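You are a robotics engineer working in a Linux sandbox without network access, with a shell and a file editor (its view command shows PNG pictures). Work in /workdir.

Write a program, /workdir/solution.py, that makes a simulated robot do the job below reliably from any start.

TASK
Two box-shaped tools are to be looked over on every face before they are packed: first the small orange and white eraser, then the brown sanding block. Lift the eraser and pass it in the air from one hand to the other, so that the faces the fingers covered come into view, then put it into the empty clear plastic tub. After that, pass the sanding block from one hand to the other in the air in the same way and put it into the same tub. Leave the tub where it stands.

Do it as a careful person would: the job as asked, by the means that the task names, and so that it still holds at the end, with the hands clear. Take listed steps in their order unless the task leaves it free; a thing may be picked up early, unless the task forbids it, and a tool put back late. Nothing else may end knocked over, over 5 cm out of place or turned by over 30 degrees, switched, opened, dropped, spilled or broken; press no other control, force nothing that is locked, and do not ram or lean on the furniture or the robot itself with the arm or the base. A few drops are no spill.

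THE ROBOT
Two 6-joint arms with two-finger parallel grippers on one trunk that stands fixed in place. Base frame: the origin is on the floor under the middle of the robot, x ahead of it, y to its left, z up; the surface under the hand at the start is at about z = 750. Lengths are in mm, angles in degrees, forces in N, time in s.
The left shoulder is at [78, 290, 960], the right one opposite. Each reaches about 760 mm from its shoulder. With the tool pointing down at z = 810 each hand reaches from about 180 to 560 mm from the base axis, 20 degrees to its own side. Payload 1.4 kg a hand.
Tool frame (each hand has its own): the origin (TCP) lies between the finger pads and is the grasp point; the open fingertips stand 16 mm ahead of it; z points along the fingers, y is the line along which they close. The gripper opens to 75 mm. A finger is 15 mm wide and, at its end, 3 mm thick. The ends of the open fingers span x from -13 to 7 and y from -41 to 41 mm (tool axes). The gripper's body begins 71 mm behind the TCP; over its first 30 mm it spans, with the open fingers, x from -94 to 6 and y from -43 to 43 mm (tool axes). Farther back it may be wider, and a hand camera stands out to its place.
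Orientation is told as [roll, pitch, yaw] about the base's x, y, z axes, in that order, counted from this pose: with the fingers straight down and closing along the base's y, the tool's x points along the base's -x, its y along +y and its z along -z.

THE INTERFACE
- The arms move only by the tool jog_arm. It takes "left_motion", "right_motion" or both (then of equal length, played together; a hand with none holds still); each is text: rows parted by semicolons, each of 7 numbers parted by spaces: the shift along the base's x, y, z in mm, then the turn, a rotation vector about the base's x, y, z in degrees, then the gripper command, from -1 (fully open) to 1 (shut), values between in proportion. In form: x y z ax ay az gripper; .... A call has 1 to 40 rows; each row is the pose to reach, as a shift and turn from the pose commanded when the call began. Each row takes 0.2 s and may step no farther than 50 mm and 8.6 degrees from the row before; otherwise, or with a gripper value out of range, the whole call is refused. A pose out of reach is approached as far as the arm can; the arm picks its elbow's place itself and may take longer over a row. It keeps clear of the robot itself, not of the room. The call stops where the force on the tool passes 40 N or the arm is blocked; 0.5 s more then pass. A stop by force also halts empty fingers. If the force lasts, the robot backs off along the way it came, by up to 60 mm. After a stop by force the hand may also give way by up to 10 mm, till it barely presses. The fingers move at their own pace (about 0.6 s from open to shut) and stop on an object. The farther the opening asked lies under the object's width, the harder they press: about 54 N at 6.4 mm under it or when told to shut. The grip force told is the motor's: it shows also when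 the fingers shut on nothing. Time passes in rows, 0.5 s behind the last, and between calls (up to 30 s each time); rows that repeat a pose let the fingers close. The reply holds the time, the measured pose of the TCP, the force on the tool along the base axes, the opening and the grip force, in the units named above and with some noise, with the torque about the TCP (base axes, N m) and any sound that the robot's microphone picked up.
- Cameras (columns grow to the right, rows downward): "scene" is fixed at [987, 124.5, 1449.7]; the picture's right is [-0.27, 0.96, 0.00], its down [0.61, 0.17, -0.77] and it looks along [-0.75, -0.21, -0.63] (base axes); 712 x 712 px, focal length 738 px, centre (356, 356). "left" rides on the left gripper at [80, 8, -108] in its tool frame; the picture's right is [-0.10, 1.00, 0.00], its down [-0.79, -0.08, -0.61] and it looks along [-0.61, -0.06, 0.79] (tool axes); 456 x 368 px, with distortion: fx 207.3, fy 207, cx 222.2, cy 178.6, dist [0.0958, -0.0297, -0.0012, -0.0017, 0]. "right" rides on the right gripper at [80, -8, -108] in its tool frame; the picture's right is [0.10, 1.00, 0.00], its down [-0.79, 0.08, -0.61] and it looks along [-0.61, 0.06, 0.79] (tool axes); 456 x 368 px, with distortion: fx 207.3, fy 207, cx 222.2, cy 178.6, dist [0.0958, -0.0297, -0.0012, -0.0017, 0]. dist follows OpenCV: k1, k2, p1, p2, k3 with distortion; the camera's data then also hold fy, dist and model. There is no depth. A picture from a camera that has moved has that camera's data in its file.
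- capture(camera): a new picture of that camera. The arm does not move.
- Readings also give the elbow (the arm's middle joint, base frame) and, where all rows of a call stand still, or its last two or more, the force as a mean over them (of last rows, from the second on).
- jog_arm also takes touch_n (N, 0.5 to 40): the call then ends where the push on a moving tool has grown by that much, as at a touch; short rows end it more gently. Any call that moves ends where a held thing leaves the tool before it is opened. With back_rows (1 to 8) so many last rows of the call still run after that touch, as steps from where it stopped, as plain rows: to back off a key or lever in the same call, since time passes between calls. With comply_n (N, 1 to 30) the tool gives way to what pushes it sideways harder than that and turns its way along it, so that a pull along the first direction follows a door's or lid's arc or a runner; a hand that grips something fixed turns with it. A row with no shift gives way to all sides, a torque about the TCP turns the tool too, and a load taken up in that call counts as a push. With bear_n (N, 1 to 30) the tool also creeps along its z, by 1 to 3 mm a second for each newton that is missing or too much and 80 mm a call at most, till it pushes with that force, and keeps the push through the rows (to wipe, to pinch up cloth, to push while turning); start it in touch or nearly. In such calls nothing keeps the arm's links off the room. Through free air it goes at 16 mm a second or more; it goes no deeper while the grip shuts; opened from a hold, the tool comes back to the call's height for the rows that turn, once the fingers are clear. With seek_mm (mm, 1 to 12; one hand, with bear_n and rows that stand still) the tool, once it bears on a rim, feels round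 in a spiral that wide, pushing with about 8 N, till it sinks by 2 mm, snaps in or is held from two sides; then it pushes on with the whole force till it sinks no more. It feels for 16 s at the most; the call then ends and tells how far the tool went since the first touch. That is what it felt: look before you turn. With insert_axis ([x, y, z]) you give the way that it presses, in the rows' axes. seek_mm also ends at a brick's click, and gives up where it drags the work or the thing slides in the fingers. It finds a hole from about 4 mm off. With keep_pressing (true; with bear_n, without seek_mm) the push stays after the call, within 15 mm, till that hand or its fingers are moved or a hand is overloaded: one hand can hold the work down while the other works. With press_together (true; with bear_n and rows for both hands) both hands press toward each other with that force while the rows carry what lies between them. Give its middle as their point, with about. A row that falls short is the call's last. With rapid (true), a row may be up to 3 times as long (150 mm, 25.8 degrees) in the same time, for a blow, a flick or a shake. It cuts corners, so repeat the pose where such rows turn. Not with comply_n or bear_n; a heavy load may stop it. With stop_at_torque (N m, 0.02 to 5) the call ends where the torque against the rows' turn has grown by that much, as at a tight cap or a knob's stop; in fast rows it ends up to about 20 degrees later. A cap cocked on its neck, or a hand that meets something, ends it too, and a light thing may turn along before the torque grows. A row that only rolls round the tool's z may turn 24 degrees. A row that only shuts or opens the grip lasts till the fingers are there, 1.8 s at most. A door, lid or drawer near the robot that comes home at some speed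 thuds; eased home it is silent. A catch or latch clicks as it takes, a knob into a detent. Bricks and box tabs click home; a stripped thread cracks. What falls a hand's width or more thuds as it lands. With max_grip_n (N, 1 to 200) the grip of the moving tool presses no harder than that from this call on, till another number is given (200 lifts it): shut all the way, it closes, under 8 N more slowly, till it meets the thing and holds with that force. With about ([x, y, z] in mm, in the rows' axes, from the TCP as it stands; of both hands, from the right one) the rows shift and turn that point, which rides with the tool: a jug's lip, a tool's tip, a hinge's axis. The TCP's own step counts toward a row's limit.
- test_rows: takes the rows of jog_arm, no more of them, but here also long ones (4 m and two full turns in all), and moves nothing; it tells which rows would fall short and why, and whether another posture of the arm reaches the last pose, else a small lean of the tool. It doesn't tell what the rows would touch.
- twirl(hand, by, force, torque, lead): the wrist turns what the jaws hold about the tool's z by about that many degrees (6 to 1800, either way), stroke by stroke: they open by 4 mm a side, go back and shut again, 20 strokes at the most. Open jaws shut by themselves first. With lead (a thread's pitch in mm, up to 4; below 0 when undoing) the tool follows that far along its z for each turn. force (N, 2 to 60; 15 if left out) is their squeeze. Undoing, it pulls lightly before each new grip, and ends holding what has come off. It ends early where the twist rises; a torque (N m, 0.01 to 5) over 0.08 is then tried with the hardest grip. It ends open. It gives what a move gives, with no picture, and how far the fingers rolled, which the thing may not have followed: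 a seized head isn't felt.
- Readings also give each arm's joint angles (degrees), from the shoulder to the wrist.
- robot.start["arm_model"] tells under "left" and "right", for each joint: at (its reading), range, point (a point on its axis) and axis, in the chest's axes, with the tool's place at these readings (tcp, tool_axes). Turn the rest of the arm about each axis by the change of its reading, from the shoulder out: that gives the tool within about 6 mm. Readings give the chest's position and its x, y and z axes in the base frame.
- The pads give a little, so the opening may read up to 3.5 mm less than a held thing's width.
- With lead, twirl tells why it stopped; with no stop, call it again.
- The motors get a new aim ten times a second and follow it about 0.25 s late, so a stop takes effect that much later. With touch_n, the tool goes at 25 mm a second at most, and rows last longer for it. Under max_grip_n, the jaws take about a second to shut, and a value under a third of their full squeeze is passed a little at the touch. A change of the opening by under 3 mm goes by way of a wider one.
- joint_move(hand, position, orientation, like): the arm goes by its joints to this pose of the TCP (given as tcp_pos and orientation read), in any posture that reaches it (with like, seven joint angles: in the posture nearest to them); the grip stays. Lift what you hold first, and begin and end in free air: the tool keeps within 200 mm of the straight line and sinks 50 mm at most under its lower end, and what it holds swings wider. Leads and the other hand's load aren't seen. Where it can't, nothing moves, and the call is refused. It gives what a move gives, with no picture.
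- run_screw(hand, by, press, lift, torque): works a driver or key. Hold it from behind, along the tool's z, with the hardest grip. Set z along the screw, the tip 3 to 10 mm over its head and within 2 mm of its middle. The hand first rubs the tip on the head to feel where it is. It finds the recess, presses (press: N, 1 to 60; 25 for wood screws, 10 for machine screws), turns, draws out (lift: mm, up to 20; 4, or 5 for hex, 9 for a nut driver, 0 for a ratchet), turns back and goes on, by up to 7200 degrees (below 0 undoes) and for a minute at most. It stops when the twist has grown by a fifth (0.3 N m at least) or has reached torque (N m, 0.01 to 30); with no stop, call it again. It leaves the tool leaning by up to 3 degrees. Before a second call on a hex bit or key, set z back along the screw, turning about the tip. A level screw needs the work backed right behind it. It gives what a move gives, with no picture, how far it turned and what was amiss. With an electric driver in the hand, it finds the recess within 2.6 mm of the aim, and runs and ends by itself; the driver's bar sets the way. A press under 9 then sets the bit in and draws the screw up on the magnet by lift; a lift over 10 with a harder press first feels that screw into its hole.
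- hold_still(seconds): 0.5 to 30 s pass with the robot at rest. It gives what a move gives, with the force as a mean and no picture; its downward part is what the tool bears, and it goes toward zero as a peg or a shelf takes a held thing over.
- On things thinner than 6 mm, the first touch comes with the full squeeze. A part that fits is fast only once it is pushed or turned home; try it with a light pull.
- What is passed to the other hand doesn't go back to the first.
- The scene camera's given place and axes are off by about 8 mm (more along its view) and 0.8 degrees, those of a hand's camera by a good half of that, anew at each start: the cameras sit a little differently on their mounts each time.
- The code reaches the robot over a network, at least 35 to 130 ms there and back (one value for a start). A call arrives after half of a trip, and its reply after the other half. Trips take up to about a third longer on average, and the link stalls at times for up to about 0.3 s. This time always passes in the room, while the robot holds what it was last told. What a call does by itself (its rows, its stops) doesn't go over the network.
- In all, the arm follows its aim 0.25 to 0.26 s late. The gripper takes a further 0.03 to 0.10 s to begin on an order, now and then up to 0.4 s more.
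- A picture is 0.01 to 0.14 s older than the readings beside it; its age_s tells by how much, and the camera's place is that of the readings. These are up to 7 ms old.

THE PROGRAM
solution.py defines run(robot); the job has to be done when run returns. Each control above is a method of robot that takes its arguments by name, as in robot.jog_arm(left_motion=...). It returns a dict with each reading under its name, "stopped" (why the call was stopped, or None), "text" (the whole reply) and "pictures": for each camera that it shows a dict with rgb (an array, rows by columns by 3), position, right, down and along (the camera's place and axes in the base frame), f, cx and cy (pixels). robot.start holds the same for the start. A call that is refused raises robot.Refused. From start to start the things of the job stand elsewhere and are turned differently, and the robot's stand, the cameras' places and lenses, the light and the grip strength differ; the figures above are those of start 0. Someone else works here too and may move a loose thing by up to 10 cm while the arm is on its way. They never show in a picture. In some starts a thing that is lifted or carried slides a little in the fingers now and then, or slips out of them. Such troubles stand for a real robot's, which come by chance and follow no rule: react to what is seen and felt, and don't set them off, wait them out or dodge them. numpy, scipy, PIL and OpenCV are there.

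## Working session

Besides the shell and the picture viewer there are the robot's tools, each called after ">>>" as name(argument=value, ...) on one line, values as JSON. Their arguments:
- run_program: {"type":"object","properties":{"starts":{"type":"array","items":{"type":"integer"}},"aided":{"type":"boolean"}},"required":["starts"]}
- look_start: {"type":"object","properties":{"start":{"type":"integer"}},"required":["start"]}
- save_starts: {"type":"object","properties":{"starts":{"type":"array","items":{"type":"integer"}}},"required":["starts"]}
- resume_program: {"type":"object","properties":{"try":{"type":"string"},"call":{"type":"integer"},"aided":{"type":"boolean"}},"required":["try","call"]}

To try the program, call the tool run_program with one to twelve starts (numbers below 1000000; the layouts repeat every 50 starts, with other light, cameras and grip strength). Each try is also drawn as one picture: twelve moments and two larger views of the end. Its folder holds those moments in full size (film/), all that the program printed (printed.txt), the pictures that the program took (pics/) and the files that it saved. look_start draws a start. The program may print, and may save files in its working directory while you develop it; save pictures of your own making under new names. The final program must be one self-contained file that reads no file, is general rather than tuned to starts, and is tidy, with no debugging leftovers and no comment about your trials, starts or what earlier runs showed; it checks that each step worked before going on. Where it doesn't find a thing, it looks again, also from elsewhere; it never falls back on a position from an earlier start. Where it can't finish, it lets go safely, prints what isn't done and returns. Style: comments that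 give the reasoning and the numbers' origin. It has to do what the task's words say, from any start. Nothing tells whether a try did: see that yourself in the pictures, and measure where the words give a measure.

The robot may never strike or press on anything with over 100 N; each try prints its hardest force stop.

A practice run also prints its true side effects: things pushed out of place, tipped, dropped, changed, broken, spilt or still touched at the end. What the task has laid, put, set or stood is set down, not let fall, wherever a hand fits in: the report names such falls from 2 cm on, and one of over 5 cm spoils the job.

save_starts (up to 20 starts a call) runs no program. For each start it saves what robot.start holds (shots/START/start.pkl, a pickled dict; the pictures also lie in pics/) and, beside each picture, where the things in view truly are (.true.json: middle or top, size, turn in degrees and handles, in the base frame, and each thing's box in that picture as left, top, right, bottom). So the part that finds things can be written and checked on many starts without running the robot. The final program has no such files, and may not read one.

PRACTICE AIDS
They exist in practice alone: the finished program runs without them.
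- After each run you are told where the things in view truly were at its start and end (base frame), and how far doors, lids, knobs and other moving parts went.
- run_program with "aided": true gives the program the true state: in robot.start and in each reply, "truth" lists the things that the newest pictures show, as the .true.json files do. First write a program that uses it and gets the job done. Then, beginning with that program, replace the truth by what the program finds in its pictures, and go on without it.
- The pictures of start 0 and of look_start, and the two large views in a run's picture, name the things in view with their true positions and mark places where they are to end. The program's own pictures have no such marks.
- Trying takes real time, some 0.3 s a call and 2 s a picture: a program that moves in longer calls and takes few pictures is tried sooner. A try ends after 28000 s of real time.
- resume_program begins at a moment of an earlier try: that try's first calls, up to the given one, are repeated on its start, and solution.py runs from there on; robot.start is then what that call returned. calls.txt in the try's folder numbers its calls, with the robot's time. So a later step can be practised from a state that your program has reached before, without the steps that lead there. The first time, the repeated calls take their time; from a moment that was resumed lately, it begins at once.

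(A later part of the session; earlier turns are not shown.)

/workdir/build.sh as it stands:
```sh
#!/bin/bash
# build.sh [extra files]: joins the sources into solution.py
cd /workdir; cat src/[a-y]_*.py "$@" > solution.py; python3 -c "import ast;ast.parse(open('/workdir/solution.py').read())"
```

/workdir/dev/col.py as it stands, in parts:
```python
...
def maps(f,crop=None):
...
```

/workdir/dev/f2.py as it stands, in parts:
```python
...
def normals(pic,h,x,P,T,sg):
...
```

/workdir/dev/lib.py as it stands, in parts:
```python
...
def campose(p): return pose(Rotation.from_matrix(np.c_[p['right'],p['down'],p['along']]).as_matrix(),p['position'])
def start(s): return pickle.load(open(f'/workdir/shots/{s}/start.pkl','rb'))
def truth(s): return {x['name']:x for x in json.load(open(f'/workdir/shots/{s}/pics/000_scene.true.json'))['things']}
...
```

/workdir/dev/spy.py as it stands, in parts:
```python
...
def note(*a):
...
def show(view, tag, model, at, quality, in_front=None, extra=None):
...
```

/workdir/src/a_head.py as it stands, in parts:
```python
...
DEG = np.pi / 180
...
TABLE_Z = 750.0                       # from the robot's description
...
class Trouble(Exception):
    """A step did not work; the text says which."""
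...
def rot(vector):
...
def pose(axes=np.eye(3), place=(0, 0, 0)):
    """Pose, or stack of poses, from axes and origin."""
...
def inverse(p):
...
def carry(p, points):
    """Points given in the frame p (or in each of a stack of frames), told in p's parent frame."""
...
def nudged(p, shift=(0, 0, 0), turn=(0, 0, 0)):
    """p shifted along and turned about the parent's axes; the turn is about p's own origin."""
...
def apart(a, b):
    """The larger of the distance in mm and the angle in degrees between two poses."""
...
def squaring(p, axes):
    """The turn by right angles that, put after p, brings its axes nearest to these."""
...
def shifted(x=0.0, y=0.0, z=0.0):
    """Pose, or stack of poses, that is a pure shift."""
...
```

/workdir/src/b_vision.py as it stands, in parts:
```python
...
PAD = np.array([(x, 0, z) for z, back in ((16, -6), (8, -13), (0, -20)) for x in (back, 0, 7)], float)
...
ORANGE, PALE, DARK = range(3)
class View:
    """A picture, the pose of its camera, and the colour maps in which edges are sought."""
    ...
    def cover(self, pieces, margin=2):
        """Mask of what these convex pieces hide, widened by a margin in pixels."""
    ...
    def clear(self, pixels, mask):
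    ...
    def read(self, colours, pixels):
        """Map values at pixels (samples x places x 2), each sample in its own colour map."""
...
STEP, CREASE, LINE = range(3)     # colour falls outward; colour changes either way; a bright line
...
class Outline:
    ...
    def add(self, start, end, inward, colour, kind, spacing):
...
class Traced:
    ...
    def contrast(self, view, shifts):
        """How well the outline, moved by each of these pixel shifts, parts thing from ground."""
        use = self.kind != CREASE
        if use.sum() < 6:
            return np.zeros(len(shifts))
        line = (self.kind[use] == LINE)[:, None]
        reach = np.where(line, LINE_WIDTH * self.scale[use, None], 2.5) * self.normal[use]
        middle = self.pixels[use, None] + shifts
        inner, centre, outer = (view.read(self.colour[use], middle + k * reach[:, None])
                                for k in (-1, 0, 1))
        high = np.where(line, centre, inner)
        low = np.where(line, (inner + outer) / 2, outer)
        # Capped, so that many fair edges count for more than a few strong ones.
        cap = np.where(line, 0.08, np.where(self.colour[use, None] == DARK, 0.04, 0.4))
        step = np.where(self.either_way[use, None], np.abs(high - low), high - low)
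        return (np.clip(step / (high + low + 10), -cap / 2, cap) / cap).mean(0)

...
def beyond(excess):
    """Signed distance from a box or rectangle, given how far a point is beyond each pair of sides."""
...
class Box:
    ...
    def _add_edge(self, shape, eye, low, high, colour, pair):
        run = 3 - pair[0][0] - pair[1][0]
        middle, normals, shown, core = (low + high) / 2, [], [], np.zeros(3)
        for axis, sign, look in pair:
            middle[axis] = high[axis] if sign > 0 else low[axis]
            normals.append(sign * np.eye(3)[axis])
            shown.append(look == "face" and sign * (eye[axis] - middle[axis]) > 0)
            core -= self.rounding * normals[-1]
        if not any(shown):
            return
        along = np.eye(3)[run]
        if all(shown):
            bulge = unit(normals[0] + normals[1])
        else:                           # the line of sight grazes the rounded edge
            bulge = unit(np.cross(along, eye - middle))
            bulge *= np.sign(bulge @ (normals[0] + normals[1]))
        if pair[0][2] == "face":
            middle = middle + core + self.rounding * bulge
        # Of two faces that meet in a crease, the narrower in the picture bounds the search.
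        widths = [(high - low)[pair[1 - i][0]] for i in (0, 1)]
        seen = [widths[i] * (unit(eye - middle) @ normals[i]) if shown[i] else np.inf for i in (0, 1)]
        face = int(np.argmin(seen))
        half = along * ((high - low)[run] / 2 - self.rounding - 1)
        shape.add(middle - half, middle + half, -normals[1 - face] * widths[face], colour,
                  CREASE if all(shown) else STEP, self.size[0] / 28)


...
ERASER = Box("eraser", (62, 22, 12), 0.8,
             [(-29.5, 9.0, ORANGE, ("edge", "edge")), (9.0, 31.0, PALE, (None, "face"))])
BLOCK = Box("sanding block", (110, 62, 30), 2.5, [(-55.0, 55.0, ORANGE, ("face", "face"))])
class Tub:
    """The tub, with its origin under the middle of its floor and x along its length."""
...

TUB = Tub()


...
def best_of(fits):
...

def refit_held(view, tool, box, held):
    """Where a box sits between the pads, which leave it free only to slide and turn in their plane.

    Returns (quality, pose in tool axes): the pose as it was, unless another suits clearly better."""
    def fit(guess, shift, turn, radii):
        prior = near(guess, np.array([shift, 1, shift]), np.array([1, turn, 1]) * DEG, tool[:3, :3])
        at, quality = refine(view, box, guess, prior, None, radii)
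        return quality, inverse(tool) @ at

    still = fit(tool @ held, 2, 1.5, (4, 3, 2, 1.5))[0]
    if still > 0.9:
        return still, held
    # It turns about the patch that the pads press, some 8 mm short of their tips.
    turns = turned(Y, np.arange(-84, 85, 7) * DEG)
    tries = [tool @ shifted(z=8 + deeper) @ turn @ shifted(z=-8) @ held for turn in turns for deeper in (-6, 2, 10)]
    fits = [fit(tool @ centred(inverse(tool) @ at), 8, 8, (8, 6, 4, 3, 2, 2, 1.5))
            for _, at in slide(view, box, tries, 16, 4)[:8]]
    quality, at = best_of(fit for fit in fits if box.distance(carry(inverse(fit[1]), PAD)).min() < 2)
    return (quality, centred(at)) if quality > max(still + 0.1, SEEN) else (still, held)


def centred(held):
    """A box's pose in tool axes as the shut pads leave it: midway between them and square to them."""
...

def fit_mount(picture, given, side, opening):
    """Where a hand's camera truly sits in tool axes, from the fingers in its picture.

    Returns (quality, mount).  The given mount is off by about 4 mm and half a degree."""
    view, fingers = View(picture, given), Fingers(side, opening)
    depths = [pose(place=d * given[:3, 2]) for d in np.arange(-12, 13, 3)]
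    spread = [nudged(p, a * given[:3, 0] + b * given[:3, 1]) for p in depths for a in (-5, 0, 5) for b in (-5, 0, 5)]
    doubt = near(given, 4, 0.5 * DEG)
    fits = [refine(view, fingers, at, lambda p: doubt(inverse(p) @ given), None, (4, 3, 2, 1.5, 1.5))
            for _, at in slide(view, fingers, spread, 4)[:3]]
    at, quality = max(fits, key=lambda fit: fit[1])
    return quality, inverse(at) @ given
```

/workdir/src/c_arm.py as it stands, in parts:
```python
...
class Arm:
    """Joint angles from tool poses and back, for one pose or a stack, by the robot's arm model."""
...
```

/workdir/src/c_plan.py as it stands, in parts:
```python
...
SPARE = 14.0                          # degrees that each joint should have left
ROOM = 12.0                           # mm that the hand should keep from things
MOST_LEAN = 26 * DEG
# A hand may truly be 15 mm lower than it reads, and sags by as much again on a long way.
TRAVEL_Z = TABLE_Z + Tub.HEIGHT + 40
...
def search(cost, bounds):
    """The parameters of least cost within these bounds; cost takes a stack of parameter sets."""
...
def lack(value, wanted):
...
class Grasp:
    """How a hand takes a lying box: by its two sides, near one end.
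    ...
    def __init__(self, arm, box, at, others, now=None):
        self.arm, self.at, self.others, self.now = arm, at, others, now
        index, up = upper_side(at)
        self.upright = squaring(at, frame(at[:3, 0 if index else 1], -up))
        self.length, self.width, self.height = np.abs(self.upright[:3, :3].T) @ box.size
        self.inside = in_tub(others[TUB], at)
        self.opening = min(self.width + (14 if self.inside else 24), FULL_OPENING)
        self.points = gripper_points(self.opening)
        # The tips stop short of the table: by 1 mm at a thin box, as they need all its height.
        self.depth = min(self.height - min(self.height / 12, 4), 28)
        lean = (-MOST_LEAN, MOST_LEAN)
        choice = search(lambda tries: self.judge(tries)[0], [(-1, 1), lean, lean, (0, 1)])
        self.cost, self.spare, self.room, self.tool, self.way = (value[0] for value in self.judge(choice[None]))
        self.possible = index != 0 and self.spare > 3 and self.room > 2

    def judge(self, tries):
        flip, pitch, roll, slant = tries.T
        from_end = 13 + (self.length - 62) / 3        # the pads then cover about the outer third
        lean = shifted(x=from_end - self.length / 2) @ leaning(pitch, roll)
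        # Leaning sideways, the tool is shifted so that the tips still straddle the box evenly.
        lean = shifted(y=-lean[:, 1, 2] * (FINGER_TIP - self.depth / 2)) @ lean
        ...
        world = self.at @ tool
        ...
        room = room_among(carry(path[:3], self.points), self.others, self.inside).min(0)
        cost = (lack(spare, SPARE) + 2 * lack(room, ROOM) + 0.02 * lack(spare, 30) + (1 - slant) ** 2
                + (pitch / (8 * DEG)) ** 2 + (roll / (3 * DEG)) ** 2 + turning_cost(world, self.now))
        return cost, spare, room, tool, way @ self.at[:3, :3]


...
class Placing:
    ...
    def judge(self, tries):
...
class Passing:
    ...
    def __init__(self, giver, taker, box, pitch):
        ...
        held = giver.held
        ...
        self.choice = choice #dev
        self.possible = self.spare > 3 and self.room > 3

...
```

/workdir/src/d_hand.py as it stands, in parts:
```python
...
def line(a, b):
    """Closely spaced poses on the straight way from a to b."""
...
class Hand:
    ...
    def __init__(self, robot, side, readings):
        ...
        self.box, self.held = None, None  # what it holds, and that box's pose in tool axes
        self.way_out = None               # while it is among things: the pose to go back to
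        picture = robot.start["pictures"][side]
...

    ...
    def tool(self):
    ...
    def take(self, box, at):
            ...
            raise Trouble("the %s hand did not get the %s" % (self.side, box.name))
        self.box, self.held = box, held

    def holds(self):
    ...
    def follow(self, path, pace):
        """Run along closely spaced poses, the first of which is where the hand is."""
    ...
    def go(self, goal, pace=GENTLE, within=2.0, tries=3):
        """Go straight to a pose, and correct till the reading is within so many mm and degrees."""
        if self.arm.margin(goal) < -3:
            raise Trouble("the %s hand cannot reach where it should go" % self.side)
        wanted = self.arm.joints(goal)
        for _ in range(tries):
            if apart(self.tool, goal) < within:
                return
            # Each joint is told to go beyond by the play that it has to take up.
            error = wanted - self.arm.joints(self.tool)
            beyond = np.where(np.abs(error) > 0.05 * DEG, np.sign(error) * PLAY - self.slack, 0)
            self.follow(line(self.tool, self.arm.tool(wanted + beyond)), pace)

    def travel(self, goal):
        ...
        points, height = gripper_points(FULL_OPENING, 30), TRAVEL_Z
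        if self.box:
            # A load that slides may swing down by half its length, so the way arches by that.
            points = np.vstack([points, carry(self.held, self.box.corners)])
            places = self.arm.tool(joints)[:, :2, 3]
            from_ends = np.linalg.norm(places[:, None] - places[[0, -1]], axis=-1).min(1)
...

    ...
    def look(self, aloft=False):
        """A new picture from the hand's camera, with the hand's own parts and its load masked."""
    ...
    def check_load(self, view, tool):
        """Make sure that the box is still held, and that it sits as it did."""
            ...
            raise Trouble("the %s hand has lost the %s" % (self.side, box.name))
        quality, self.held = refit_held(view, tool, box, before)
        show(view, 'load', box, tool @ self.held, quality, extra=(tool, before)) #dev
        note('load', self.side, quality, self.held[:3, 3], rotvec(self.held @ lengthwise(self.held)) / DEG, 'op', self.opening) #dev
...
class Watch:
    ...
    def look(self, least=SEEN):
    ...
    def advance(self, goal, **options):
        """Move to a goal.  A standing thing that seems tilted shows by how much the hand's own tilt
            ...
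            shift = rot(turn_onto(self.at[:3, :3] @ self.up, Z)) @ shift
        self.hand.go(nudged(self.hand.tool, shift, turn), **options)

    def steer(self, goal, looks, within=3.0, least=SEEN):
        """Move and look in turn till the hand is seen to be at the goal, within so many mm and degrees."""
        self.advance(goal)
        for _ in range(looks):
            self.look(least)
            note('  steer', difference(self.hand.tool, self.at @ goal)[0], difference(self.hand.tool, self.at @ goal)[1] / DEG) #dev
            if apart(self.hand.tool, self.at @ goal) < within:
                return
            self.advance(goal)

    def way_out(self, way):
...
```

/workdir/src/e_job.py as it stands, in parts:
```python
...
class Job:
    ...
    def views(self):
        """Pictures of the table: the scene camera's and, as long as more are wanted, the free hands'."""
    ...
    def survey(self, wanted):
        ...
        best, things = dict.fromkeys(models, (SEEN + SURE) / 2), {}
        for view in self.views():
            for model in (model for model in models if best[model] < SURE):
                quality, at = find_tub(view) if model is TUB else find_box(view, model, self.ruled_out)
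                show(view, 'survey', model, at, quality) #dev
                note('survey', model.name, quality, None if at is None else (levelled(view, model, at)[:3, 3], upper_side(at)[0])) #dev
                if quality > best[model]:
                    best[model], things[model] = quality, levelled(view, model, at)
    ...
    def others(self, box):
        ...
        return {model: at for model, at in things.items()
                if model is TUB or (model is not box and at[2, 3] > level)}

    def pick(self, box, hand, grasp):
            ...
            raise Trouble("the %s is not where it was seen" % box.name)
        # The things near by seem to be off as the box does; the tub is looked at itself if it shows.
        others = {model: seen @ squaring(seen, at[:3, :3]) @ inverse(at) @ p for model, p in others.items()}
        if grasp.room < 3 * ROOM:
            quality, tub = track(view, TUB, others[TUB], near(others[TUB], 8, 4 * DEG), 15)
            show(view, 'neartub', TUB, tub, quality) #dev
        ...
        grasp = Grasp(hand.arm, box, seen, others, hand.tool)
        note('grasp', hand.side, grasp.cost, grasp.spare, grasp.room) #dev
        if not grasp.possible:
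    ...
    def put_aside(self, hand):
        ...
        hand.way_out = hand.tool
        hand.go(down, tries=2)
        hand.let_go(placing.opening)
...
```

```bash
cd /workdir && python3 - <<'E'
def edit(p,*pairs):
    s=open(p).read()
    for a,b in pairs:
        assert s.count(a)==1,(p,a,s.count(a))
        s=s.replace(a,b)
    open(p,'w').write(s)
edit('src/b_vision.py',
('''        step = np.where(self.either_way[use, None], np.abs(high - low), high - low)
        return (np.clip(step / (high + low + 10), -cap / 2, cap) / cap).mean(0)''',
'''        least = np.where(self.either_way[use, None], 0, -0.5)
        return np.clip((high - low) / (high + low + 10) / cap, least, 1).mean(0)'''),
('''        shape.add(middle - half, middle + half, -normals[1 - face] * widths[face], colour,
                  CREASE if all(shown) else STEP, self.size[0] / 28)''',
'''        # The short edges alone tell where along its length the box is, so they get points more densely.
        shape.add(middle - half, middle + half, -normals[1 - face] * widths[face], colour,
                  CREASE if all(shown) else STEP, self.size[0] / (56 if run else 28))'''),
('''TUB = Tub()
''','''class Board:
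    """The pale board along the far side of the table, with its origin on the table under its near edge."""
    name = "board"
    # Distance behind the edge and height of the board and of what lies on it, triangulated from pictures.
    STEPS = ((0, 33), (15, 50), (25, 80))

    def distance(self, local):
        return np.min([beyond(np.stack([back - local[..., 0], local[..., 2] - top], -1))
                       for back, top in self.STEPS], 0)


TUB, BOARD = Tub(), Board()
'''),
('''def fit_mount(''','''def find_board(view, site, reach, width):
    """The board's pose, if a long step from dark to pale crosses the x axis of site within reach; else None."""
    xs, ys = np.arange(-reach, reach, 2.0), np.arange(-width / 2, width / 2, 5.0)
    pixels = view.pixels(carry(site, np.stack(np.broadcast_arrays(xs[:, None], ys, BOARD.STEPS[0][1]), -1)))
    plan = np.log(view.read(np.full(len(xs), PALE), pixels) + 15)
    shown = view.clear(pixels.reshape(-1, 2), view.hidden).reshape(plan.shape)
    shown = shown[4:] & shown[:-4]
    # In blue the board is over twice as bright as the wood, and the tub's plastic is not.
    steps = (np.clip((plan[4:] - plan[:-4]) / np.log(2.5), 0, 1) ** 2 * shown).sum(1) / np.maximum(shown.sum(1), 12)
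    best = np.argmax(gaussian_filter1d(steps, 1))
    return site @ shifted(x=xs[best + 2]) if steps[best] > 0.35 else None


def fit_mount('''),
('''def refit_held(''','''def looks_the_same(view, before, box, at):
    """Whether a held box shows the same pattern at the same pixels as in an earlier picture.

    A slide moves the pattern up or down the picture, so slopes in that direction are compared."""
    inside = cv2.erode(view.cover([carry(at, box.corners)], 0), np.ones((5, 5))) > (view.hidden | before.hidden)
    if inside.sum() < 200:
        return False
    for colour in (ORANGE, PALE):
        now, then = (cv2.Sobel(cv2.GaussianBlur(np.log(v.maps[colour] + 10), (0, 0), 0.8), cv2.CV_32F, 0, 1)
                     for v in (view, before))
        if any(np.corrcoef(now[inside], np.roll(then, rows, 0)[inside])[0, 1] > 0.75 for rows in range(-2, 3)):
            return True
    return False


def refit_held('''),
('''    still = fit(tool @ held, 2, 1.5, (4, 3, 2, 1.5))[0]
    if still > 0.9:
        return still, held
''','''    still, nearly = fit(tool @ held, 3, 3, (6, 4, 3, 2, 1.5))
    if still > 0.9:
        return still, centred(nearly)
'''),
('''    quality, at = best_of(fit for fit in fits if box.distance(carry(inverse(fit[1]), PAD)).min() < 2)
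''','''    quality, at = best_of((quality - apart(at, held) / 500, at) for quality, at in fits
                          if box.distance(carry(inverse(at), PAD)).min() < 2)
'''),
)
edit('src/c_plan.py',
('''        lean = (-MOST_LEAN, MOST_LEAN)
        choice = search(lambda tries: self.judge(tries)[0], [(-1, 1), lean, lean, (0, 1)])
''','''        bounds = [(-1, 1), (-MOST_PITCH, MOST_PITCH), (-MOST_LEAN, MOST_LEAN), (0, 1), (0, self.length / 2)]
        choice = search(lambda tries: self.judge(tries)[0], bounds)
        self.choice = choice #dev
'''),
('''        flip, pitch, roll, slant = tries.T
        from_end = 13 + (self.length - 62) / 3        # the pads then cover about the outer third
''','''        flip, pitch, roll, slant, inset = tries.T
        # The pads cover about the outer third, unless something is in the way there.
        from_end = 13 + (self.length - 62) / 3 + inset
'''),
('''        cost = (lack(spare, SPARE) + 2 * lack(room, ROOM) + 0.02 * lack(spare, 30) + (1 - slant) ** 2
                + (pitch / (8 * DEG)) ** 2''','''        cost = (lack(spare, SPARE) + 2 * lack(room, ROOM) + 0.02 * lack(spare, 30) + (1 - slant) ** 2
                + 10 * inset + (pitch / (8 * DEG)) ** 2'''),
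('''MOST_LEAN = 26 * DEG
''','''MOST_LEAN, MOST_PITCH = 26 * DEG, 35 * DEG
'''),
)
edit('src/d_hand.py',
('''        """Go straight to a pose, and correct till the reading is within so many mm and degrees."""''',
'''        """Go straight to a pose, and correct till the reading is within so many mm and degrees.

        Returns False if the hand stays behind, as when it rests on something."""'''),
('''            if apart(self.tool, goal) < within:
                return
            # Each joint''','''            way = apart(self.tool, goal)
            if way < within:
                break
            # Each joint'''),
('''            self.follow(line(self.tool, self.arm.tool(wanted + beyond)), pace)
''','''            path = line(self.tool, self.arm.tool(wanted + beyond))
            self.follow(path, pace)
            note('    go', way, apart(self.tool, goal)) #dev
            if apart(self.tool, goal) > max(0.8 * way, 3.5):
                # Further corrections would only press harder, so this one is taken back.
                self.follow(path[::-1], pace)
                return False
        return True
'''),
('''        self.way_out = None               # while''','''        self.last_look = None             # the newest picture of what it holds
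        self.way_out = None               # while'''),
('''        self.box, self.held = box, held
''','''        self.box, self.held, self.last_look = box, held, None
        self.look()
'''),
('''        if self.box:
            self.check_load(view, tool)
''','''        if self.box:
            self.check_load(view, tool)
            self.last_look = view
'''),
('''        quality, self.held = refit_held(view, tool, box, before)
''','''        if self.last_look is None or looks_the_same(view, self.last_look, box, tool @ before):
            show(view, 'same', box, tool @ self.held, 1, extra=(tool, before)) #dev
            return
        quality, self.held = refit_held(view, tool, box, before)
'''),
('''        self.hand.go(nudged(self.hand.tool, shift, turn), **options)
''','''        return self.hand.go(nudged(self.hand.tool, shift, turn), **options)
'''),
('''        self.advance(goal)
        for _ in range(looks):
            self.look(least)
''','''        free = self.advance(goal)
        for _ in range(looks):
            self.look(least)
'''),
('''            if apart(self.hand.tool, self.at @ goal) < within:
                return
            self.advance(goal)
''','''            # A hand that rests on something only a little short of its goal is there.
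            if apart(self.hand.tool, self.at @ goal) < (within if free else 2 * within):
                return
            if not free:
                raise Trouble("the %s hand is held up on its way to the %s" % (self.hand.side, self.model.name))
            free = self.advance(goal)
'''),
)
edit('src/e_job.py',
('''        for view in self.views():
''','''        for view in self.views():
            if view.pivot is None:
                board = find_board(view, shifted(650, 0, TABLE_Z), 150, 700)
                note('board', None if board is None else board[:3, 3]) #dev
                things.update({} if board is None else {BOARD: board})
'''),
('''                if model is TUB or (model is not box and at[2, 3] > level)}''','''                if model in (TUB, BOARD) or (model is not box and at[2, 3] > level)}'''),
('''        # The things near by seem to be off as the box does; the tub is looked at itself if it shows.
        others = {model: seen @ squaring(seen, at[:3, :3]) @ inverse(at) @ p for model, p in others.items()}
        if grasp.room < 3 * ROOM:
''','''        # The things near by seem to be off as the box does; tub and board are looked at if they show.
        error = seen @ squaring(seen, at[:3, :3]) @ inverse(at)
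        others = {model: error @ p for model, p in others.items()}
        if BOARD in others:
            board = find_board(view, others[BOARD] @ shifted(y=at[1, 3]), 40, 200)
            note('nearboard', None if board is None else (inverse(others[BOARD]) @ board)[:3, 3]) #dev
            others[BOARD] = others[BOARD] if board is None else board
        if grasp.room < 3 * ROOM:
'''),
('''grasp.cost, grasp.spare, grasp.room) #dev''','''grasp.cost, grasp.spare, grasp.room, grasp.choice[1:3] / DEG, grasp.choice[3:]) #dev'''),
('''        hand.go(down, tries=2)''','''        hand.go(down, tries=1)'''),
)
E
cat > dev/t_board.py <<'E'
from lib import *
for s in range(int(sys.argv[1]),int(sys.argv[2])):
    st=start(s); T=truth(s); pic=st['pictures']['scene']; v=View(pic,campose(pic))
    b=find_board(v,shifted(650,0,TABLE_Z),150,700); row=[]
    tub=pose(rot(T['scrap tub']['yaw']*DEG*Z),np.array(T['scrap tub']['centre'])-(0,0,35))
    for m,side in ((ERASER,'right'),(BLOCK,'left')):
        at=pose(rot(T[m.name]['yaw']*DEG*Z),T[m.name]['centre'])
        g=Grasp(Arm(st,side),m,at,{TUB:tub,**({} if b is None else {BOARD:b})})
        row.append('%5.1f sp%3.0f rm%4.0f p%4.0f r%4.0f in%3.0f'%(g.cost,g.spare,g.room,*g.choice[1:3]/DEG,g.choice[4]))
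    print(s,None if b is None else b[0,3],' | '.join(row))
E
cd dev; python3 t_board.py 0 40
```

```text
0 592.0   2.0 sp 21 rm  14 p   4 r  -0 in  0 |   0.5 sp 28 rm  51 p  -5 r  -0 in  0
1 584.0   0.1 sp 29 rm  72 p  -1 r  -0 in  0 |   0.1 sp 29 rm  72 p  -3 r   0 in  0
2 688.0   0.3 sp 28 rm 101 p  -3 r  -0 in  0 |   4.3 sp 25 rm  52 p -15 r   1 in  0
3 634.0  28.5 sp 39 rm  10 p -28 r  -8 in  0 |   0.7 sp 25 rm  92 p  -0 r  -2 in  0
4 686.0   0.8 sp 27 rm  12 p  -5 r   1 in  0 |   0.8 sp 26 rm  44 p  -6 r  -1 in  0
5 692.0   0.4 sp 27 rm 110 p  -4 r  -1 in  0 |   2.2 sp 22 rm  74 p   1 r   3 in  0
6 600.0  22.6 sp 50 rm  11 p -25 r   9 in  0 |   0.0 sp 29 rm 102 p  -1 r   0 in  0
7 622.0   2.4 sp 27 rm  14 p -12 r  -1 in  0 |   0.0 sp 29 rm  13 p  -1 r  -0 in  0
8 628.0   2.0 sp 23 rm  48 p   2 r   3 in  0 |   2.9 sp 27 rm  14 p -13 r  -1 in  0
9 650.0   0.2 sp 28 rm  64 p  -2 r  -0 in  0 |   2.4 sp 25 rm  33 p -11 r  -1 in  0
10 706.0   0.6 sp 28 rm  49 p  -6 r  -0 in  0 |   2.4 sp 27 rm  89 p -12 r  -0 in  0
11 684.0   4.8 sp 20 rm  86 p   1 r   5 in  0 |  10.6 sp 19 rm  39 p -19 r   5 in  0
12 634.0   0.1 sp 29 rm 120 p  -1 r  -0 in  0 |   0.1 sp 29 rm 116 p   0 r   0 in  0
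13 634.0   0.2 sp 28 rm 100 p  -3 r  -0 in  0 |   1.5 sp 26 rm  19 p  -8 r  -1 in  0
14 642.0   7.8 sp 23 rm  19 p -21 r   0 in  0 |   1.6 sp 27 rm  40 p  -9 r   0 in  0
15 582.0   1.1 sp 27 rm  12 p  -7 r   1 in  0 |   0.5 sp 28 rm  33 p  -5 r  -0 in  0
16 590.0   0.1 sp 29 rm  55 p  -2 r   0 in  0 |   0.1 sp 29 rm  70 p  -3 r  -0 in  0
17 578.0   0.0 sp 29 rm  68 p  -1 r  -0 in  0 |   0.7 sp 27 rm  23 p  -5 r   1 in  0
18 590.0   0.0 sp 32 rm  58 p   0 r  -0 in  0 |   0.6 sp 26 rm  58 p  -3 r  -1 in  0
19 642.0   0.4 sp 27 rm  13 p  -4 r   1 in  0 |   0.2 sp 28 rm  97 p   0 r   1 in  0
20 636.0   0.2 sp 29 rm  75 p  -3 r  -0 in  0 |   1.4 sp 26 rm  55 p  -8 r   1 in  0
21 646.0   4.2 sp 26 rm  25 p -15 r  -2 in  0 |   0.5 sp 28 rm  68 p  -5 r   0 in  0
22 648.0   4.8 sp 19 rm  55 p  -1 r  -5 in  0 |   0.9 sp 27 rm  84 p  -7 r   0 in  0
23 584.0  23.1 sp 52 rm  11 p -25 r  -9 in  0 |   0.0 sp 31 rm  94 p  -0 r   0 in  0
24 596.0   1.4 sp 25 rm  37 p  -6 r   2 in  0 |   0.4 sp 28 rm  59 p  -4 r   0 in  0
25 696.0   3.6 sp 26 rm  68 p -14 r  -1 in  0 |   2.7 sp 26 rm  75 p -12 r   1 in  0
26 638.0   2.5 sp 24 rm  19 p -10 r  -2 in  0 |   1.4 sp 27 rm  51 p  -9 r  -0 in  0
27 572.0   1.2 sp 24 rm  29 p   1 r  -2 in  0 |   0.6 sp 28 rm  16 p  -5 r  -0 in  0
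28 578.0 297.3 sp 51 rm   9 p -27 r  -8 in 26 |   0.7 sp 27 rm  19 p  -5 r  -1 in  0
29 634.0   4.0 sp 26 rm  14 p -15 r  -1 in  0 |   2.4 sp 22 rm  54 p  -1 r   3 in  0
30 594.0   0.0 sp 29 rm  69 p  -1 r  -0 in  0 |   0.1 sp 28 rm  74 p   1 r   0 in  0
31 604.0   0.3 sp 27 rm  23 p  -2 r   1 in  0 |   1.1 sp 27 rm  32 p  -8 r  -0 in  0
32 620.0   0.1 sp 28 rm  85 p  -1 r  -0 in  0 |   1.0 sp 27 rm  49 p  -7 r   1 in  0
33 652.0   2.5 sp 20 rm  92 p   5 r  -0 in  0 |   1.3 sp 27 rm  62 p  -8 r   1 in  0
34 646.0   0.8 sp 24 rm  62 p   4 r   0 in  0 |   1.9 sp 27 rm  47 p -10 r   0 in  0
35 634.0   1.8 sp 24 rm  63 p  -7 r  -2 in  0 |   0.8 sp 27 rm  60 p  -5 r   1 in  0
36 590.0   1.8 sp 22 rm  28 p   4 r  -2 in  0 |   0.2 sp 28 rm  62 p  -3 r  -0 in  0
37 676.0 216.3 sp 28 rm   8 p -18 r  24 in 12 |   1.5 sp 26 rm  42 p  -9 r   0 in  0
38 636.0   2.4 sp 24 rm  14 p  -9 r   2 in  0 |   0.9 sp 27 rm  21 p  -6 r  -1 in  0
39 636.0   0.1 sp 29 rm  51 p  -2 r   0 in  0 |   0.1 sp 28 rm  71 p   1 r   0 in  0
```

```bash
cd /workdir && sed -i 's/self.possible = self.spare > 3 and self.room > 3$/self.possible = self.spare > 3 and self.room > ROOM \/ 2/' src/c_plan.py && grep -n 'self.possible' src/c_plan.py && ./build.sh dev/spy.py
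```

```text
86:        self.possible = index != 0 and self.spare > 3 and self.room > 2
137:        self.possible = self.spare > 3 and self.room > 2
207:        self.possible = self.spare > 3 and self.room > ROOM / 2
```

>>> run_program(starts=[28,37,6,23,25,4], aided=true)

```text
start 28: the program ran to its end; ended at 307 s after 150 calls; force stops 0; side effects: none; picture: runs/014_start28/film.png
truly, at the start (base frame, mm): eraser middle [553.0, -154.0, 757.0], turned 161.0 degrees; scrap tub middle [397.0, 66.0, 785.0], turned -59.0 degrees; sanding block middle [464.0, 330.0, 765.0], turned -48.0 degrees
truly, at the end (base frame, mm): eraser middle [400.0, 117.0, 765.0], turned 128.0 degrees; scrap tub middle [397.0, 66.0, 785.0], turned -59.0 degrees; sanding block middle [400.0, 44.0, 785.0], turned -57.0 degrees; wooden box lid middle [700.0, -476.0, 819.0], turned to -0.0 degrees (shut 0.0, open 100.0); foam offcut middle [679.0, 301.0, 819.0], turned 96.0 degrees; pencil middle [500.0, -790.0, 754.0], turned 96.0 degrees
truly, parts that move: wooden box lid turns from 0 (shut) to 100 (open) degrees: -0 at the start, -0 to -0 on the way, -0 at the end
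The right hand did not get the eraser.
The eraser has shifted in the left hand.
Done: the eraser was passed from hand to hand and is in the tub.
Done: the sanding block was passed from hand to hand and is in the tub.

start 37: the program ran to its end; ended at 410 s after 194 calls; force stops 0; side effects: none; picture: runs/014_start37/film.png
truly, at the start (base frame, mm): eraser middle [638.0, -321.0, 756.0], turned -134.0 degrees; scrap tub middle [476.0, -42.0, 785.0], turned -118.0 degrees; sanding block middle [479.0, 166.0, 765.0], turned -178.0 degrees
truly, at the end (base frame, mm): eraser middle [492.0, -68.0, 765.0], turned -125.0 degrees; scrap tub middle [476.0, -42.0, 785.0], turned -118.0 degrees; sanding block middle [468.0, -40.0, 785.0], turned 63.0 degrees; pot of red poster paint middle [450.0, 660.0, 771.0], turned 90.0 degrees; pot of green poster paint middle [450.0, 750.0, 771.0], turned 90.0 degrees; flat paint brush middle [525.0, 740.0, 755.0], turned 92.0 degrees; unpainted foam flower head middle [619.0, 661.0, 759.0], turned 104.0 degrees
truly, parts that move: wooden box lid turns from 0 (shut) to 100 (open) degrees: -0 at the start, -0 to -0 on the way, -0 at the end
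The right hand did not get the eraser.
The eraser could not be passed as it was held.
Done: the eraser was passed from hand to hand and is in the tub.
Done: the sanding block was passed from hand to hand and is in the tub.

start 6: the program ran to its end; ended at 387 s after 196 calls; force stops 0; side effects: none; picture: runs/014_start6/film.png
truly, at the start (base frame, mm): eraser middle [547.0, -214.0, 756.0], turned 44.0 degrees; scrap tub middle [449.0, -70.0, 785.0], turned 96.0 degrees; sanding block middle [377.0, 220.0, 765.0], turned -14.0 degrees
truly, at the end (base frame, mm): eraser middle [480.0, -91.0, 765.0], turned -93.0 degrees; scrap tub middle [449.0, -70.0, 785.0], turned 96.0 degrees; sanding block middle [437.0, -76.0, 785.0], turned -99.0 degrees; wooden box lid middle [700.0, -526.0, 819.0], turned to -0.0 degrees (shut 0.0, open 100.0)
truly, parts that move: wooden box lid turns from 0 (shut) to 100 (open) degrees: -0 at the start, -0 to -0 on the way, -0 at the end
The right hand did not get the eraser.
The eraser has shifted in the left hand.
The right hand does not see the sanding block.
The right hand does not see the sanding block.
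The sanding block is not where the right hand last saw it.
The sanding block is not where the right hand last saw it.
The right hand does not see the sanding block.
The sanding block has shifted in the left hand.
Done: the eraser was passed from hand to hand and is in the tub.
Done: the sanding block was passed from hand to hand and is in the tub.

start 23: the program ran to its end; ended at 438 s after 222 calls; force stops 0; side effects: none; picture: runs/014_start23/film.png
truly, at the start (base frame, mm): eraser middle [531.0, -234.0, 756.0], turned -43.0 degrees; scrap tub middle [479.0, -68.0, 785.0], turned -130.0 degrees; sanding block middle [374.0, 207.0, 765.0], turned 48.0 degrees
truly, at the end (base frame, mm): eraser middle [488.0, -113.0, 760.0], turned -126.0 degrees; scrap tub middle [479.0, -68.0, 785.0], turned -130.0 degrees; sanding block middle [461.0, -68.0, 785.0], turned -143.0 degrees; wooden box lid middle [700.0, -576.0, 819.0], turned to -0.0 degrees (shut 0.0, open 100.0)
truly, parts that move: wooden box lid turns from 0 (shut) to 100 (open) degrees: -0 at the start, -0 to -0 on the way, -0 at the end
The right hand did not get the eraser.
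The right hand did not get the eraser.
The eraser could not be passed as it was held.
The right hand was stopped: stopped in row 8 (right hand): the held thing left the tool; the commanded pose is now the measured one.
The eraser has shifted in the left hand.
The eraser has shifted in the left hand.
Done: the eraser was passed from hand to hand and is in the tub.
Done: the sanding block was passed from hand to hand and is in the tub.

start 25: the program ran to its end; ended at 600 s after 274 calls; force stops 0; side effects: none; picture: runs/014_start25/film.png
truly, at the start (base frame, mm): eraser middle [530.0, -163.0, 756.0], turned 168.0 degrees; scrap tub middle [583.0, 46.0, 785.0], turned 120.0 degrees; sanding block middle [528.0, 335.0, 765.0], turned 39.0 degrees
truly, at the end (base frame, mm): eraser middle [590.0, 102.0, 760.0], turned -47.0 degrees; scrap tub middle [583.0, 46.0, 785.0], turned 120.0 degrees; sanding block middle [469.0, -206.0, 781.0], turned -142.0 degrees
truly, parts that move: wooden box lid turns from 0 (shut) to 100 (open) degrees: -0 at the start, -0 to -0 on the way, -0 at the end
The eraser is not where the right hand last saw it.
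The sanding block is not where it was seen.
The sanding block is not where it was seen.
The sanding block was not found.
The sanding block is not where it was seen.
The left hand is held up on its way to the sanding block.
The left hand is held up on its way to the sanding block.
The sanding block is not where it was seen.
The sanding block is not where it was seen.
The sanding block was not found.
The sanding block is not where it was seen.
The tub is not where it was seen.
The sanding block has shifted in the right hand.
Done: the eraser was passed from hand to hand and is in the tub.
Not done: the sanding block is not in the tub.

start 4: the program ran to its end; ended at 217 s after 127 calls; force stops 0; side effects: none; picture: runs/014_start4/film.png
truly, at the start (base frame, mm): eraser middle [466.0, -195.0, 756.0], turned -94.0 degrees; scrap tub middle [566.0, -18.0, 785.0], turned 2.0 degrees; sanding block middle [457.0, 200.0, 765.0], turned 117.0 degrees
truly, at the end (base frame, mm): eraser middle [526.0, -48.0, 765.0], turned -2.0 degrees; scrap tub middle [566.0, -18.0, 785.0], turned 2.0 degrees; sanding block middle [552.0, -19.0, 785.0], turned -7.0 degrees
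truly, parts that move: wooden box lid turns from 0 (shut) to 100 (open) degrees: -0 at the start, -0 to -0 on the way, -0 at the end
The right hand is held up on its way to the tub.
Done: the eraser was passed from hand to hand and is in the tub.
Done: the sanding block was passed from hand to hand and is in the tub.
```

```bash
cd /workdir; for s in 28 37 6 23; do echo == $s; awk '/TROUBLE/{n++} n<1 || (n<2 && /TROUBLE/)' runs/014_start$s/notes.txt | grep -v 'travel off\|survey\|mount' | tail -n 16 | cut -c1-150; done
```

```text
== 28
[19]     go 2.40 1.13
[20] watch eraser 1.00 [ 0.6 -1.3 -0.4] [ 0.   0.1 -0.2]
[20]   steer [ 0.4 -0.2 -0.9] [-0.2  0.2 -0.2]
[21]     go 65.76 3.50
[22]     go 3.50 1.64
[23] watch eraser 1.00 [4.  1.7 2.2] [-0.2 -0.6 -0.7]
[23]   steer [1.8 2.1 2. ] [-0.2 -0.6 -0.5]
[24]     go 3.40 0.62
[25] watch eraser 1.00 [ 0.6 -0.2 -0.6] [-0.3 -0.2 -0.3]
[25]   steer [ 1.1  0.4 -0.6] [-0.  -0.4 -0.4]
[26]     go 24.12 4.31
[27]     go 4.31 1.61
[28] watch eraser 0.99 [ 1.2 -0.2  0.6] [-0.1  0.5 -0.3]
[28]   steer [-0.4 -0.8 -0.1] [ 0.2  0.5 -0.2]
[29] closed right 0.20 [-1.8 -0.  24.2]
[30] TROUBLE the right hand did not get the eraser
== 37
[21] watch eraser 0.96 [ 3.2 -0.9  0.2] [ 0.5 -1.8  0.1]
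[21]   steer [-0.  -1.5  1.1] [ 0.3 -1.9 -0.1]
[22]     go 65.19 5.09
[23]     go 5.09 2.78
[24]     go 2.78 2.31
[25] watch eraser 1.00 [-1.9 -2.9  1.6] [1.  0.6 0.8]
[25]   steer [2.9 0.2 1.6] [1.2 0.1 0.7]
[26]     go 3.30 3.33
[27]     go 3.33 1.37
[28] watch eraser 0.98 [-0.4  0.3 -0.5] [-0.1  0.2 -0.2]
[28]   steer [-1.6  0.7 -0.8] [-0.1  0.4 -0.2]
[29]     go 23.56 1.23
[30] watch eraser 1.00 [-0.5 -1.3 -0.3] [-0.3 -0.3  0.1]
[30]   steer [1.4 0.7 0. ] [-0.1 -0.6  0.1]
[31] closed right 0.10 [ 8.3  0.  19.7]
[32] TROUBLE the right hand did not get the eraser
== 6
[6] nearboard [ -14.  -232.1    0. ]
[6] neartub 0.97 [ 1.9  5.3 -7.9]
[6] grasp right 336.77 61.74 8.23 [-22.  22.] [ 0.5 24.7]
[7]     go 37.41 2.93
[8]     go 2.93 1.51
[9] watch eraser 1.00 [-1.1  0.6  1.2] [-0.3  0.4 -0.1]
[9]   steer [0.1 0.8 2.6] [-0.2  0.1 -0.1]
[10]     go 58.97 1.50
[11] watch eraser 1.00 [-0.8  0.8  1.6] [-0.3  0.   0.1]
[11]   steer [-2.2  1.2  0.3] [-0.2  0.2  0.2]
[12]     go 21.15 2.30
[13]     go 2.30 1.32
[14] watch eraser 1.00 [0.2 0.2 0.5] [-0.2 -0.4  0. ]
[14]   steer [-1.   0.8 -0.2] [-0.2 -0.4 -0.1]
[15] closed right 0.10 [ 1.5  0.  21.5]
[16] TROUBLE the right hand did not get the eraser
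== 23
[10] watch eraser 0.96 [ 0.3  3.9 -2.6] [ 2.1 -0.4  0.9]
[10]   steer [-1.4 -0.4 -4.1] [ 2.3 -0.5  0.8]
[11]     go 4.36 1.52
[12] watch eraser 0.99 [ 0.6 -2.1 -0.9] [-0.9  0.7 -0.1]
[12]   steer [ 1.2 -1.5 -1. ] [-1.8  0.9 -0.5]
[13]     go 67.66 1.37
[14] watch eraser 1.00 [2.3 3.  1.4] [ 0.1 -0.3  0.3]
[14]   steer [-2.6  4.2 -0.2] [ 0.4 -0.2  0.4]
[15]     go 4.89 1.85
[16] watch eraser 1.00 [-0.4  0.7  0.8] [ 0.7 -0.5  0.1]
[16]   steer [0.5 1.1 1.9] [ 0.6 -0.6  0.1]
[17]     go 22.24 0.60
[18] watch eraser 1.00 [ 1.4 -0.9 -0.6] [-0.9  0.3 -0.2]
[18]   steer [ 0.6  0.6 -1.2] [-0.8  0.3 -0.1]
[19] closed right 0.00 [20.4 -0.  16. ]
[20] TROUBLE the right hand did not get the eraser
```

```bash
cd /workdir && grep -h 'grasp \|closed\|nearboard' runs/014_start{28,37,23}/notes.txt | cut -c1-120; echo; grep -v 'travel off\|  steer\|   go\|survey\|board' runs/014_start6/notes.txt | tail -n 42 | cut -c1-150; python3 dev/vw.py 014_start6 95 175 5 0.4 pass,watch
```

```text
[13] nearboard [ -18. -141.    0.]
[13] grasp right 406.17 65.20 8.23 [-26.9 -22.7] [ 0.7 30.9]
[29] closed right 0.20 [-1.8 -0.  24.2]
[44] nearboard [  -2.  -127.4    0. ]
[44] grasp right 61.61 13.68 7.47 [-2.9 11.3] [0.2 0. ]
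[56] closed right 21.20 [20.5  0.  15.2]
[76] closed left 11.00 [22.2 -0.   3. ]
[99] nearboard [-12.  329.2   0. ]
[99] grasp left 0.43 27.34 16.49 [-4.  -0.6] [1. 0.]
[112] closed left 61.30 [26.3  0.   1.3]
[131] closed right 29.40 [19.2  0.   8.5]
[15] nearboard [ -36.  -291.5    0. ]
[15] grasp right 248.11 32.71 8.21 [-20.3  23.1] [ 0.8 15.3]
[31] closed right 0.10 [ 8.3  0.  19.7]
[47] nearboard [ -34.  -301.9    0. ]
[47] grasp right 322.03 24.41 8.95 [-24.2   9.6] [ 0.6 28.3]
[64] closed right 21.40 [-3.2  0.  19.7]
[89] nearboard [  30.  -316.8   -0. ]
[89] grasp right 0.43 27.54 110.01 [-4.1 -0.5] [1. 0.]
[98] closed right 21.10 [18.8 -0.  11. ]
[118] closed left 10.90 [12.6  0.   7.3]
[143] nearboard [ -4.  154.1   0. ]
[143] grasp left 2.81 25.84 39.74 [-12.5   0.4] [1. 0.]
[153] closed left 61.00 [27.3  0.   0.1]
[176] closed right 29.40 [27.9  0.   4.6]
[6] nearboard [ -16.  -239.2    0. ]
[6] grasp right 137.47 62.85 8.36 [-21.3 -22.6] [1.  4.7]
[19] closed right 0.00 [20.4 -0.  16. ]
[27] nearboard [ -18.  -234.2    0. ]
[27] grasp right 215.86 64.39 8.51 [-21.  -23.6] [ 0.9 12.3]
[39] closed right 0.20 [13.3 -0.  18.5]
[47] nearboard [ -16.  -224.9    0. ]
[47] grasp right 256.12 49.67 8.68 [-19.9 -11.6] [ 0.8 21.3]
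[57] closed right 20.90 [ 4.9 -0.  16.9]
[70] nearboard [ -18.  -351.3    0. ]
[70] grasp right 5.09 38.96 11.85 [-17.8   0.9] [0.9 0. ]
[84] closed right 20.90 [22.8 -0.   6.2]
[106] nearboard [ -26.  -326.7    0. ]
[106] grasp right 4.92 34.08 11.86 [-17.6   0.6] [1. 0.]
[116] closed right 20.80 [22.1 -0.   8. ]
[135] closed left 10.80 [20.6 -0.   6.1]
[177] nearboard [-18.  215.2  -0. ]
[177] grasp left 0.00 30.23 84.02 [-0.1  0. ] [1. 0.]
[185] closed left 61.10 [25.5 -0.   4.3]
[201] closed right 29.10 [19.   0.   6.6]

[112] pass 0.59 [ 15.4 -14.7  -8.1] [-1.2 -1.8  2.3]
[112] TROUBLE the right hand does not see the sanding block
[117] load left 0.41 [29.5  0.   3.8] [-0.  -1.9  0. ] op 61.00
[117] passing 10.12 24.42 25.72 [-17.3  20.7  15.3   0.1  -0.1  -0.2] pitch -10.04 [19.8 -0.   6.6]
[119] load left 0.72 [29.5  0.   3.8] [-0.  -1.9  0. ] op 61.00
[121] pass 0.63 [ 14.5  16.5 -27. ] [-9.5 -9.5  6.3]
[123] watch sanding block 0.39 [ 0.4  6.6 -6.4] [ 0.7 -1.   0.9]
[123] TROUBLE the sanding block is not where the right hand last saw it
[129] load left 0.47 [29.5  0.   3.8] [-0.  -1.9  0. ] op 61.00
[129] passing 10.12 24.42 25.72 [-17.3  20.7  15.3   0.1  -0.1  -0.2] pitch -10.04 [19.8 -0.   6.6]
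[131] load left 0.75 [29.5  0.   3.8] [-0.  -1.9  0. ] op 61.00
[133] pass 0.64 [24.5  2.2 -9.7] [ 15.8 -10.7 -14.5]
[137] watch sanding block 0.60 [-9.2 -1.3  4.1] [-5.6  5.2  5.5]
[141] watch sanding block 0.51 [ 3.4 -2.2  3.5] [ 3.7 -6.  -3.9]
[141] TROUBLE the sanding block is not where the right hand last saw it
[147] load left 0.45 [29.5  0.   3.8] [-0.  -1.9  0. ] op 61.00
[147] passing 10.12 24.42 25.72 [-17.3  20.7  15.3   0.1  -0.1  -0.2] pitch -10.04 [19.8 -0.   6.6]
[149] load left 0.78 [29.5  0.   3.8] [-0.  -1.9  0. ] op 61.00
[151] pass 0.53 [ 18.7 -14.2 -12.8] [-2.3 -4.   4.2]
[151] TROUBLE the right hand does not see the sanding block
[156] load left 0.48 [29.5  0.   3.8] [-0.  -1.9  0. ] op 61.00
[156] passing 10.12 24.42 25.72 [-17.3  20.7  15.3   0.1  -0.1  -0.2] pitch -10.04 [19.8 -0.   6.6]
[158] load left 0.79 [39.5  0.  21.7] [ -0. -20.   0.] op 60.80
[158] TROUBLE the sanding block has shifted in the left hand
[160] load left 0.83 [39.5  0.  21.7] [ -0. -20.   0.] op 60.80
[160] passing 6.53 27.08 37.73 [-11.2  27.    9.4   0.   -0.   -0.2] pitch -10.04 [19.8 -0.   6.6]
[162] load left 0.88 [39.5  0.  21.7] [ -0. -20.   0.] op 60.80
[164] pass 0.67 [ 26.8  20.4 -47.2] [0.6 2.3 0.5]
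[166] watch sanding block 0.98 [ 4.3  0.3 -7.6] [ 3.1  0.9 -0.2]
[168] watch sanding block 0.97 [ 0.6 -1.8  0.2] [-0.2 -0.6 -0.7]
[170] watch sanding block 0.91 [-1.   1.8  1.2] [1.3 1.1 0.8]
[175] closed right 29.00 [18.6  0.   6.1]
[180] load right 0.76 [18.6  0.   6.1] [ 0.   9.8 -0. ] op 29.00
[180] placing 0.78 25.30 12.10 [-2.4 12. ] [-15.9   2.4  -0.9   2. ] 0.98 floor 4.00
[182] load right 0.86 [18.6  0.   6.1] [ 0.   9.8 -0. ] op 28.80
[182] tub 0.98 [-6.7 12.8  0.4] [-1.8 -1.6  2.5]
[182] placing 0.60 26.19 12.03 [-2.9 12.1] [-15.8  24.9  -0.8   1.9] 0.99 floor 4.00
[186] load right 0.87 [18.6  0.   6.1] [ 0.   9.8 -0. ] op 28.80
[186] watch tub 0.98 [ 1.5  3.9 -0. ] [ 1.3 -0.1  0.4]
[189] load right 0.87 [18.6  0.   6.1] [ 0.   9.8 -0. ] op 28.80
[189] watch tub 0.96 [0.1 0.5 0.7] [ 0.1  0.7 -0.1]
[194] after 0.89 0.99 [-2.5 12.4 32.8] [-2.9 12.1 36.3] 1
```

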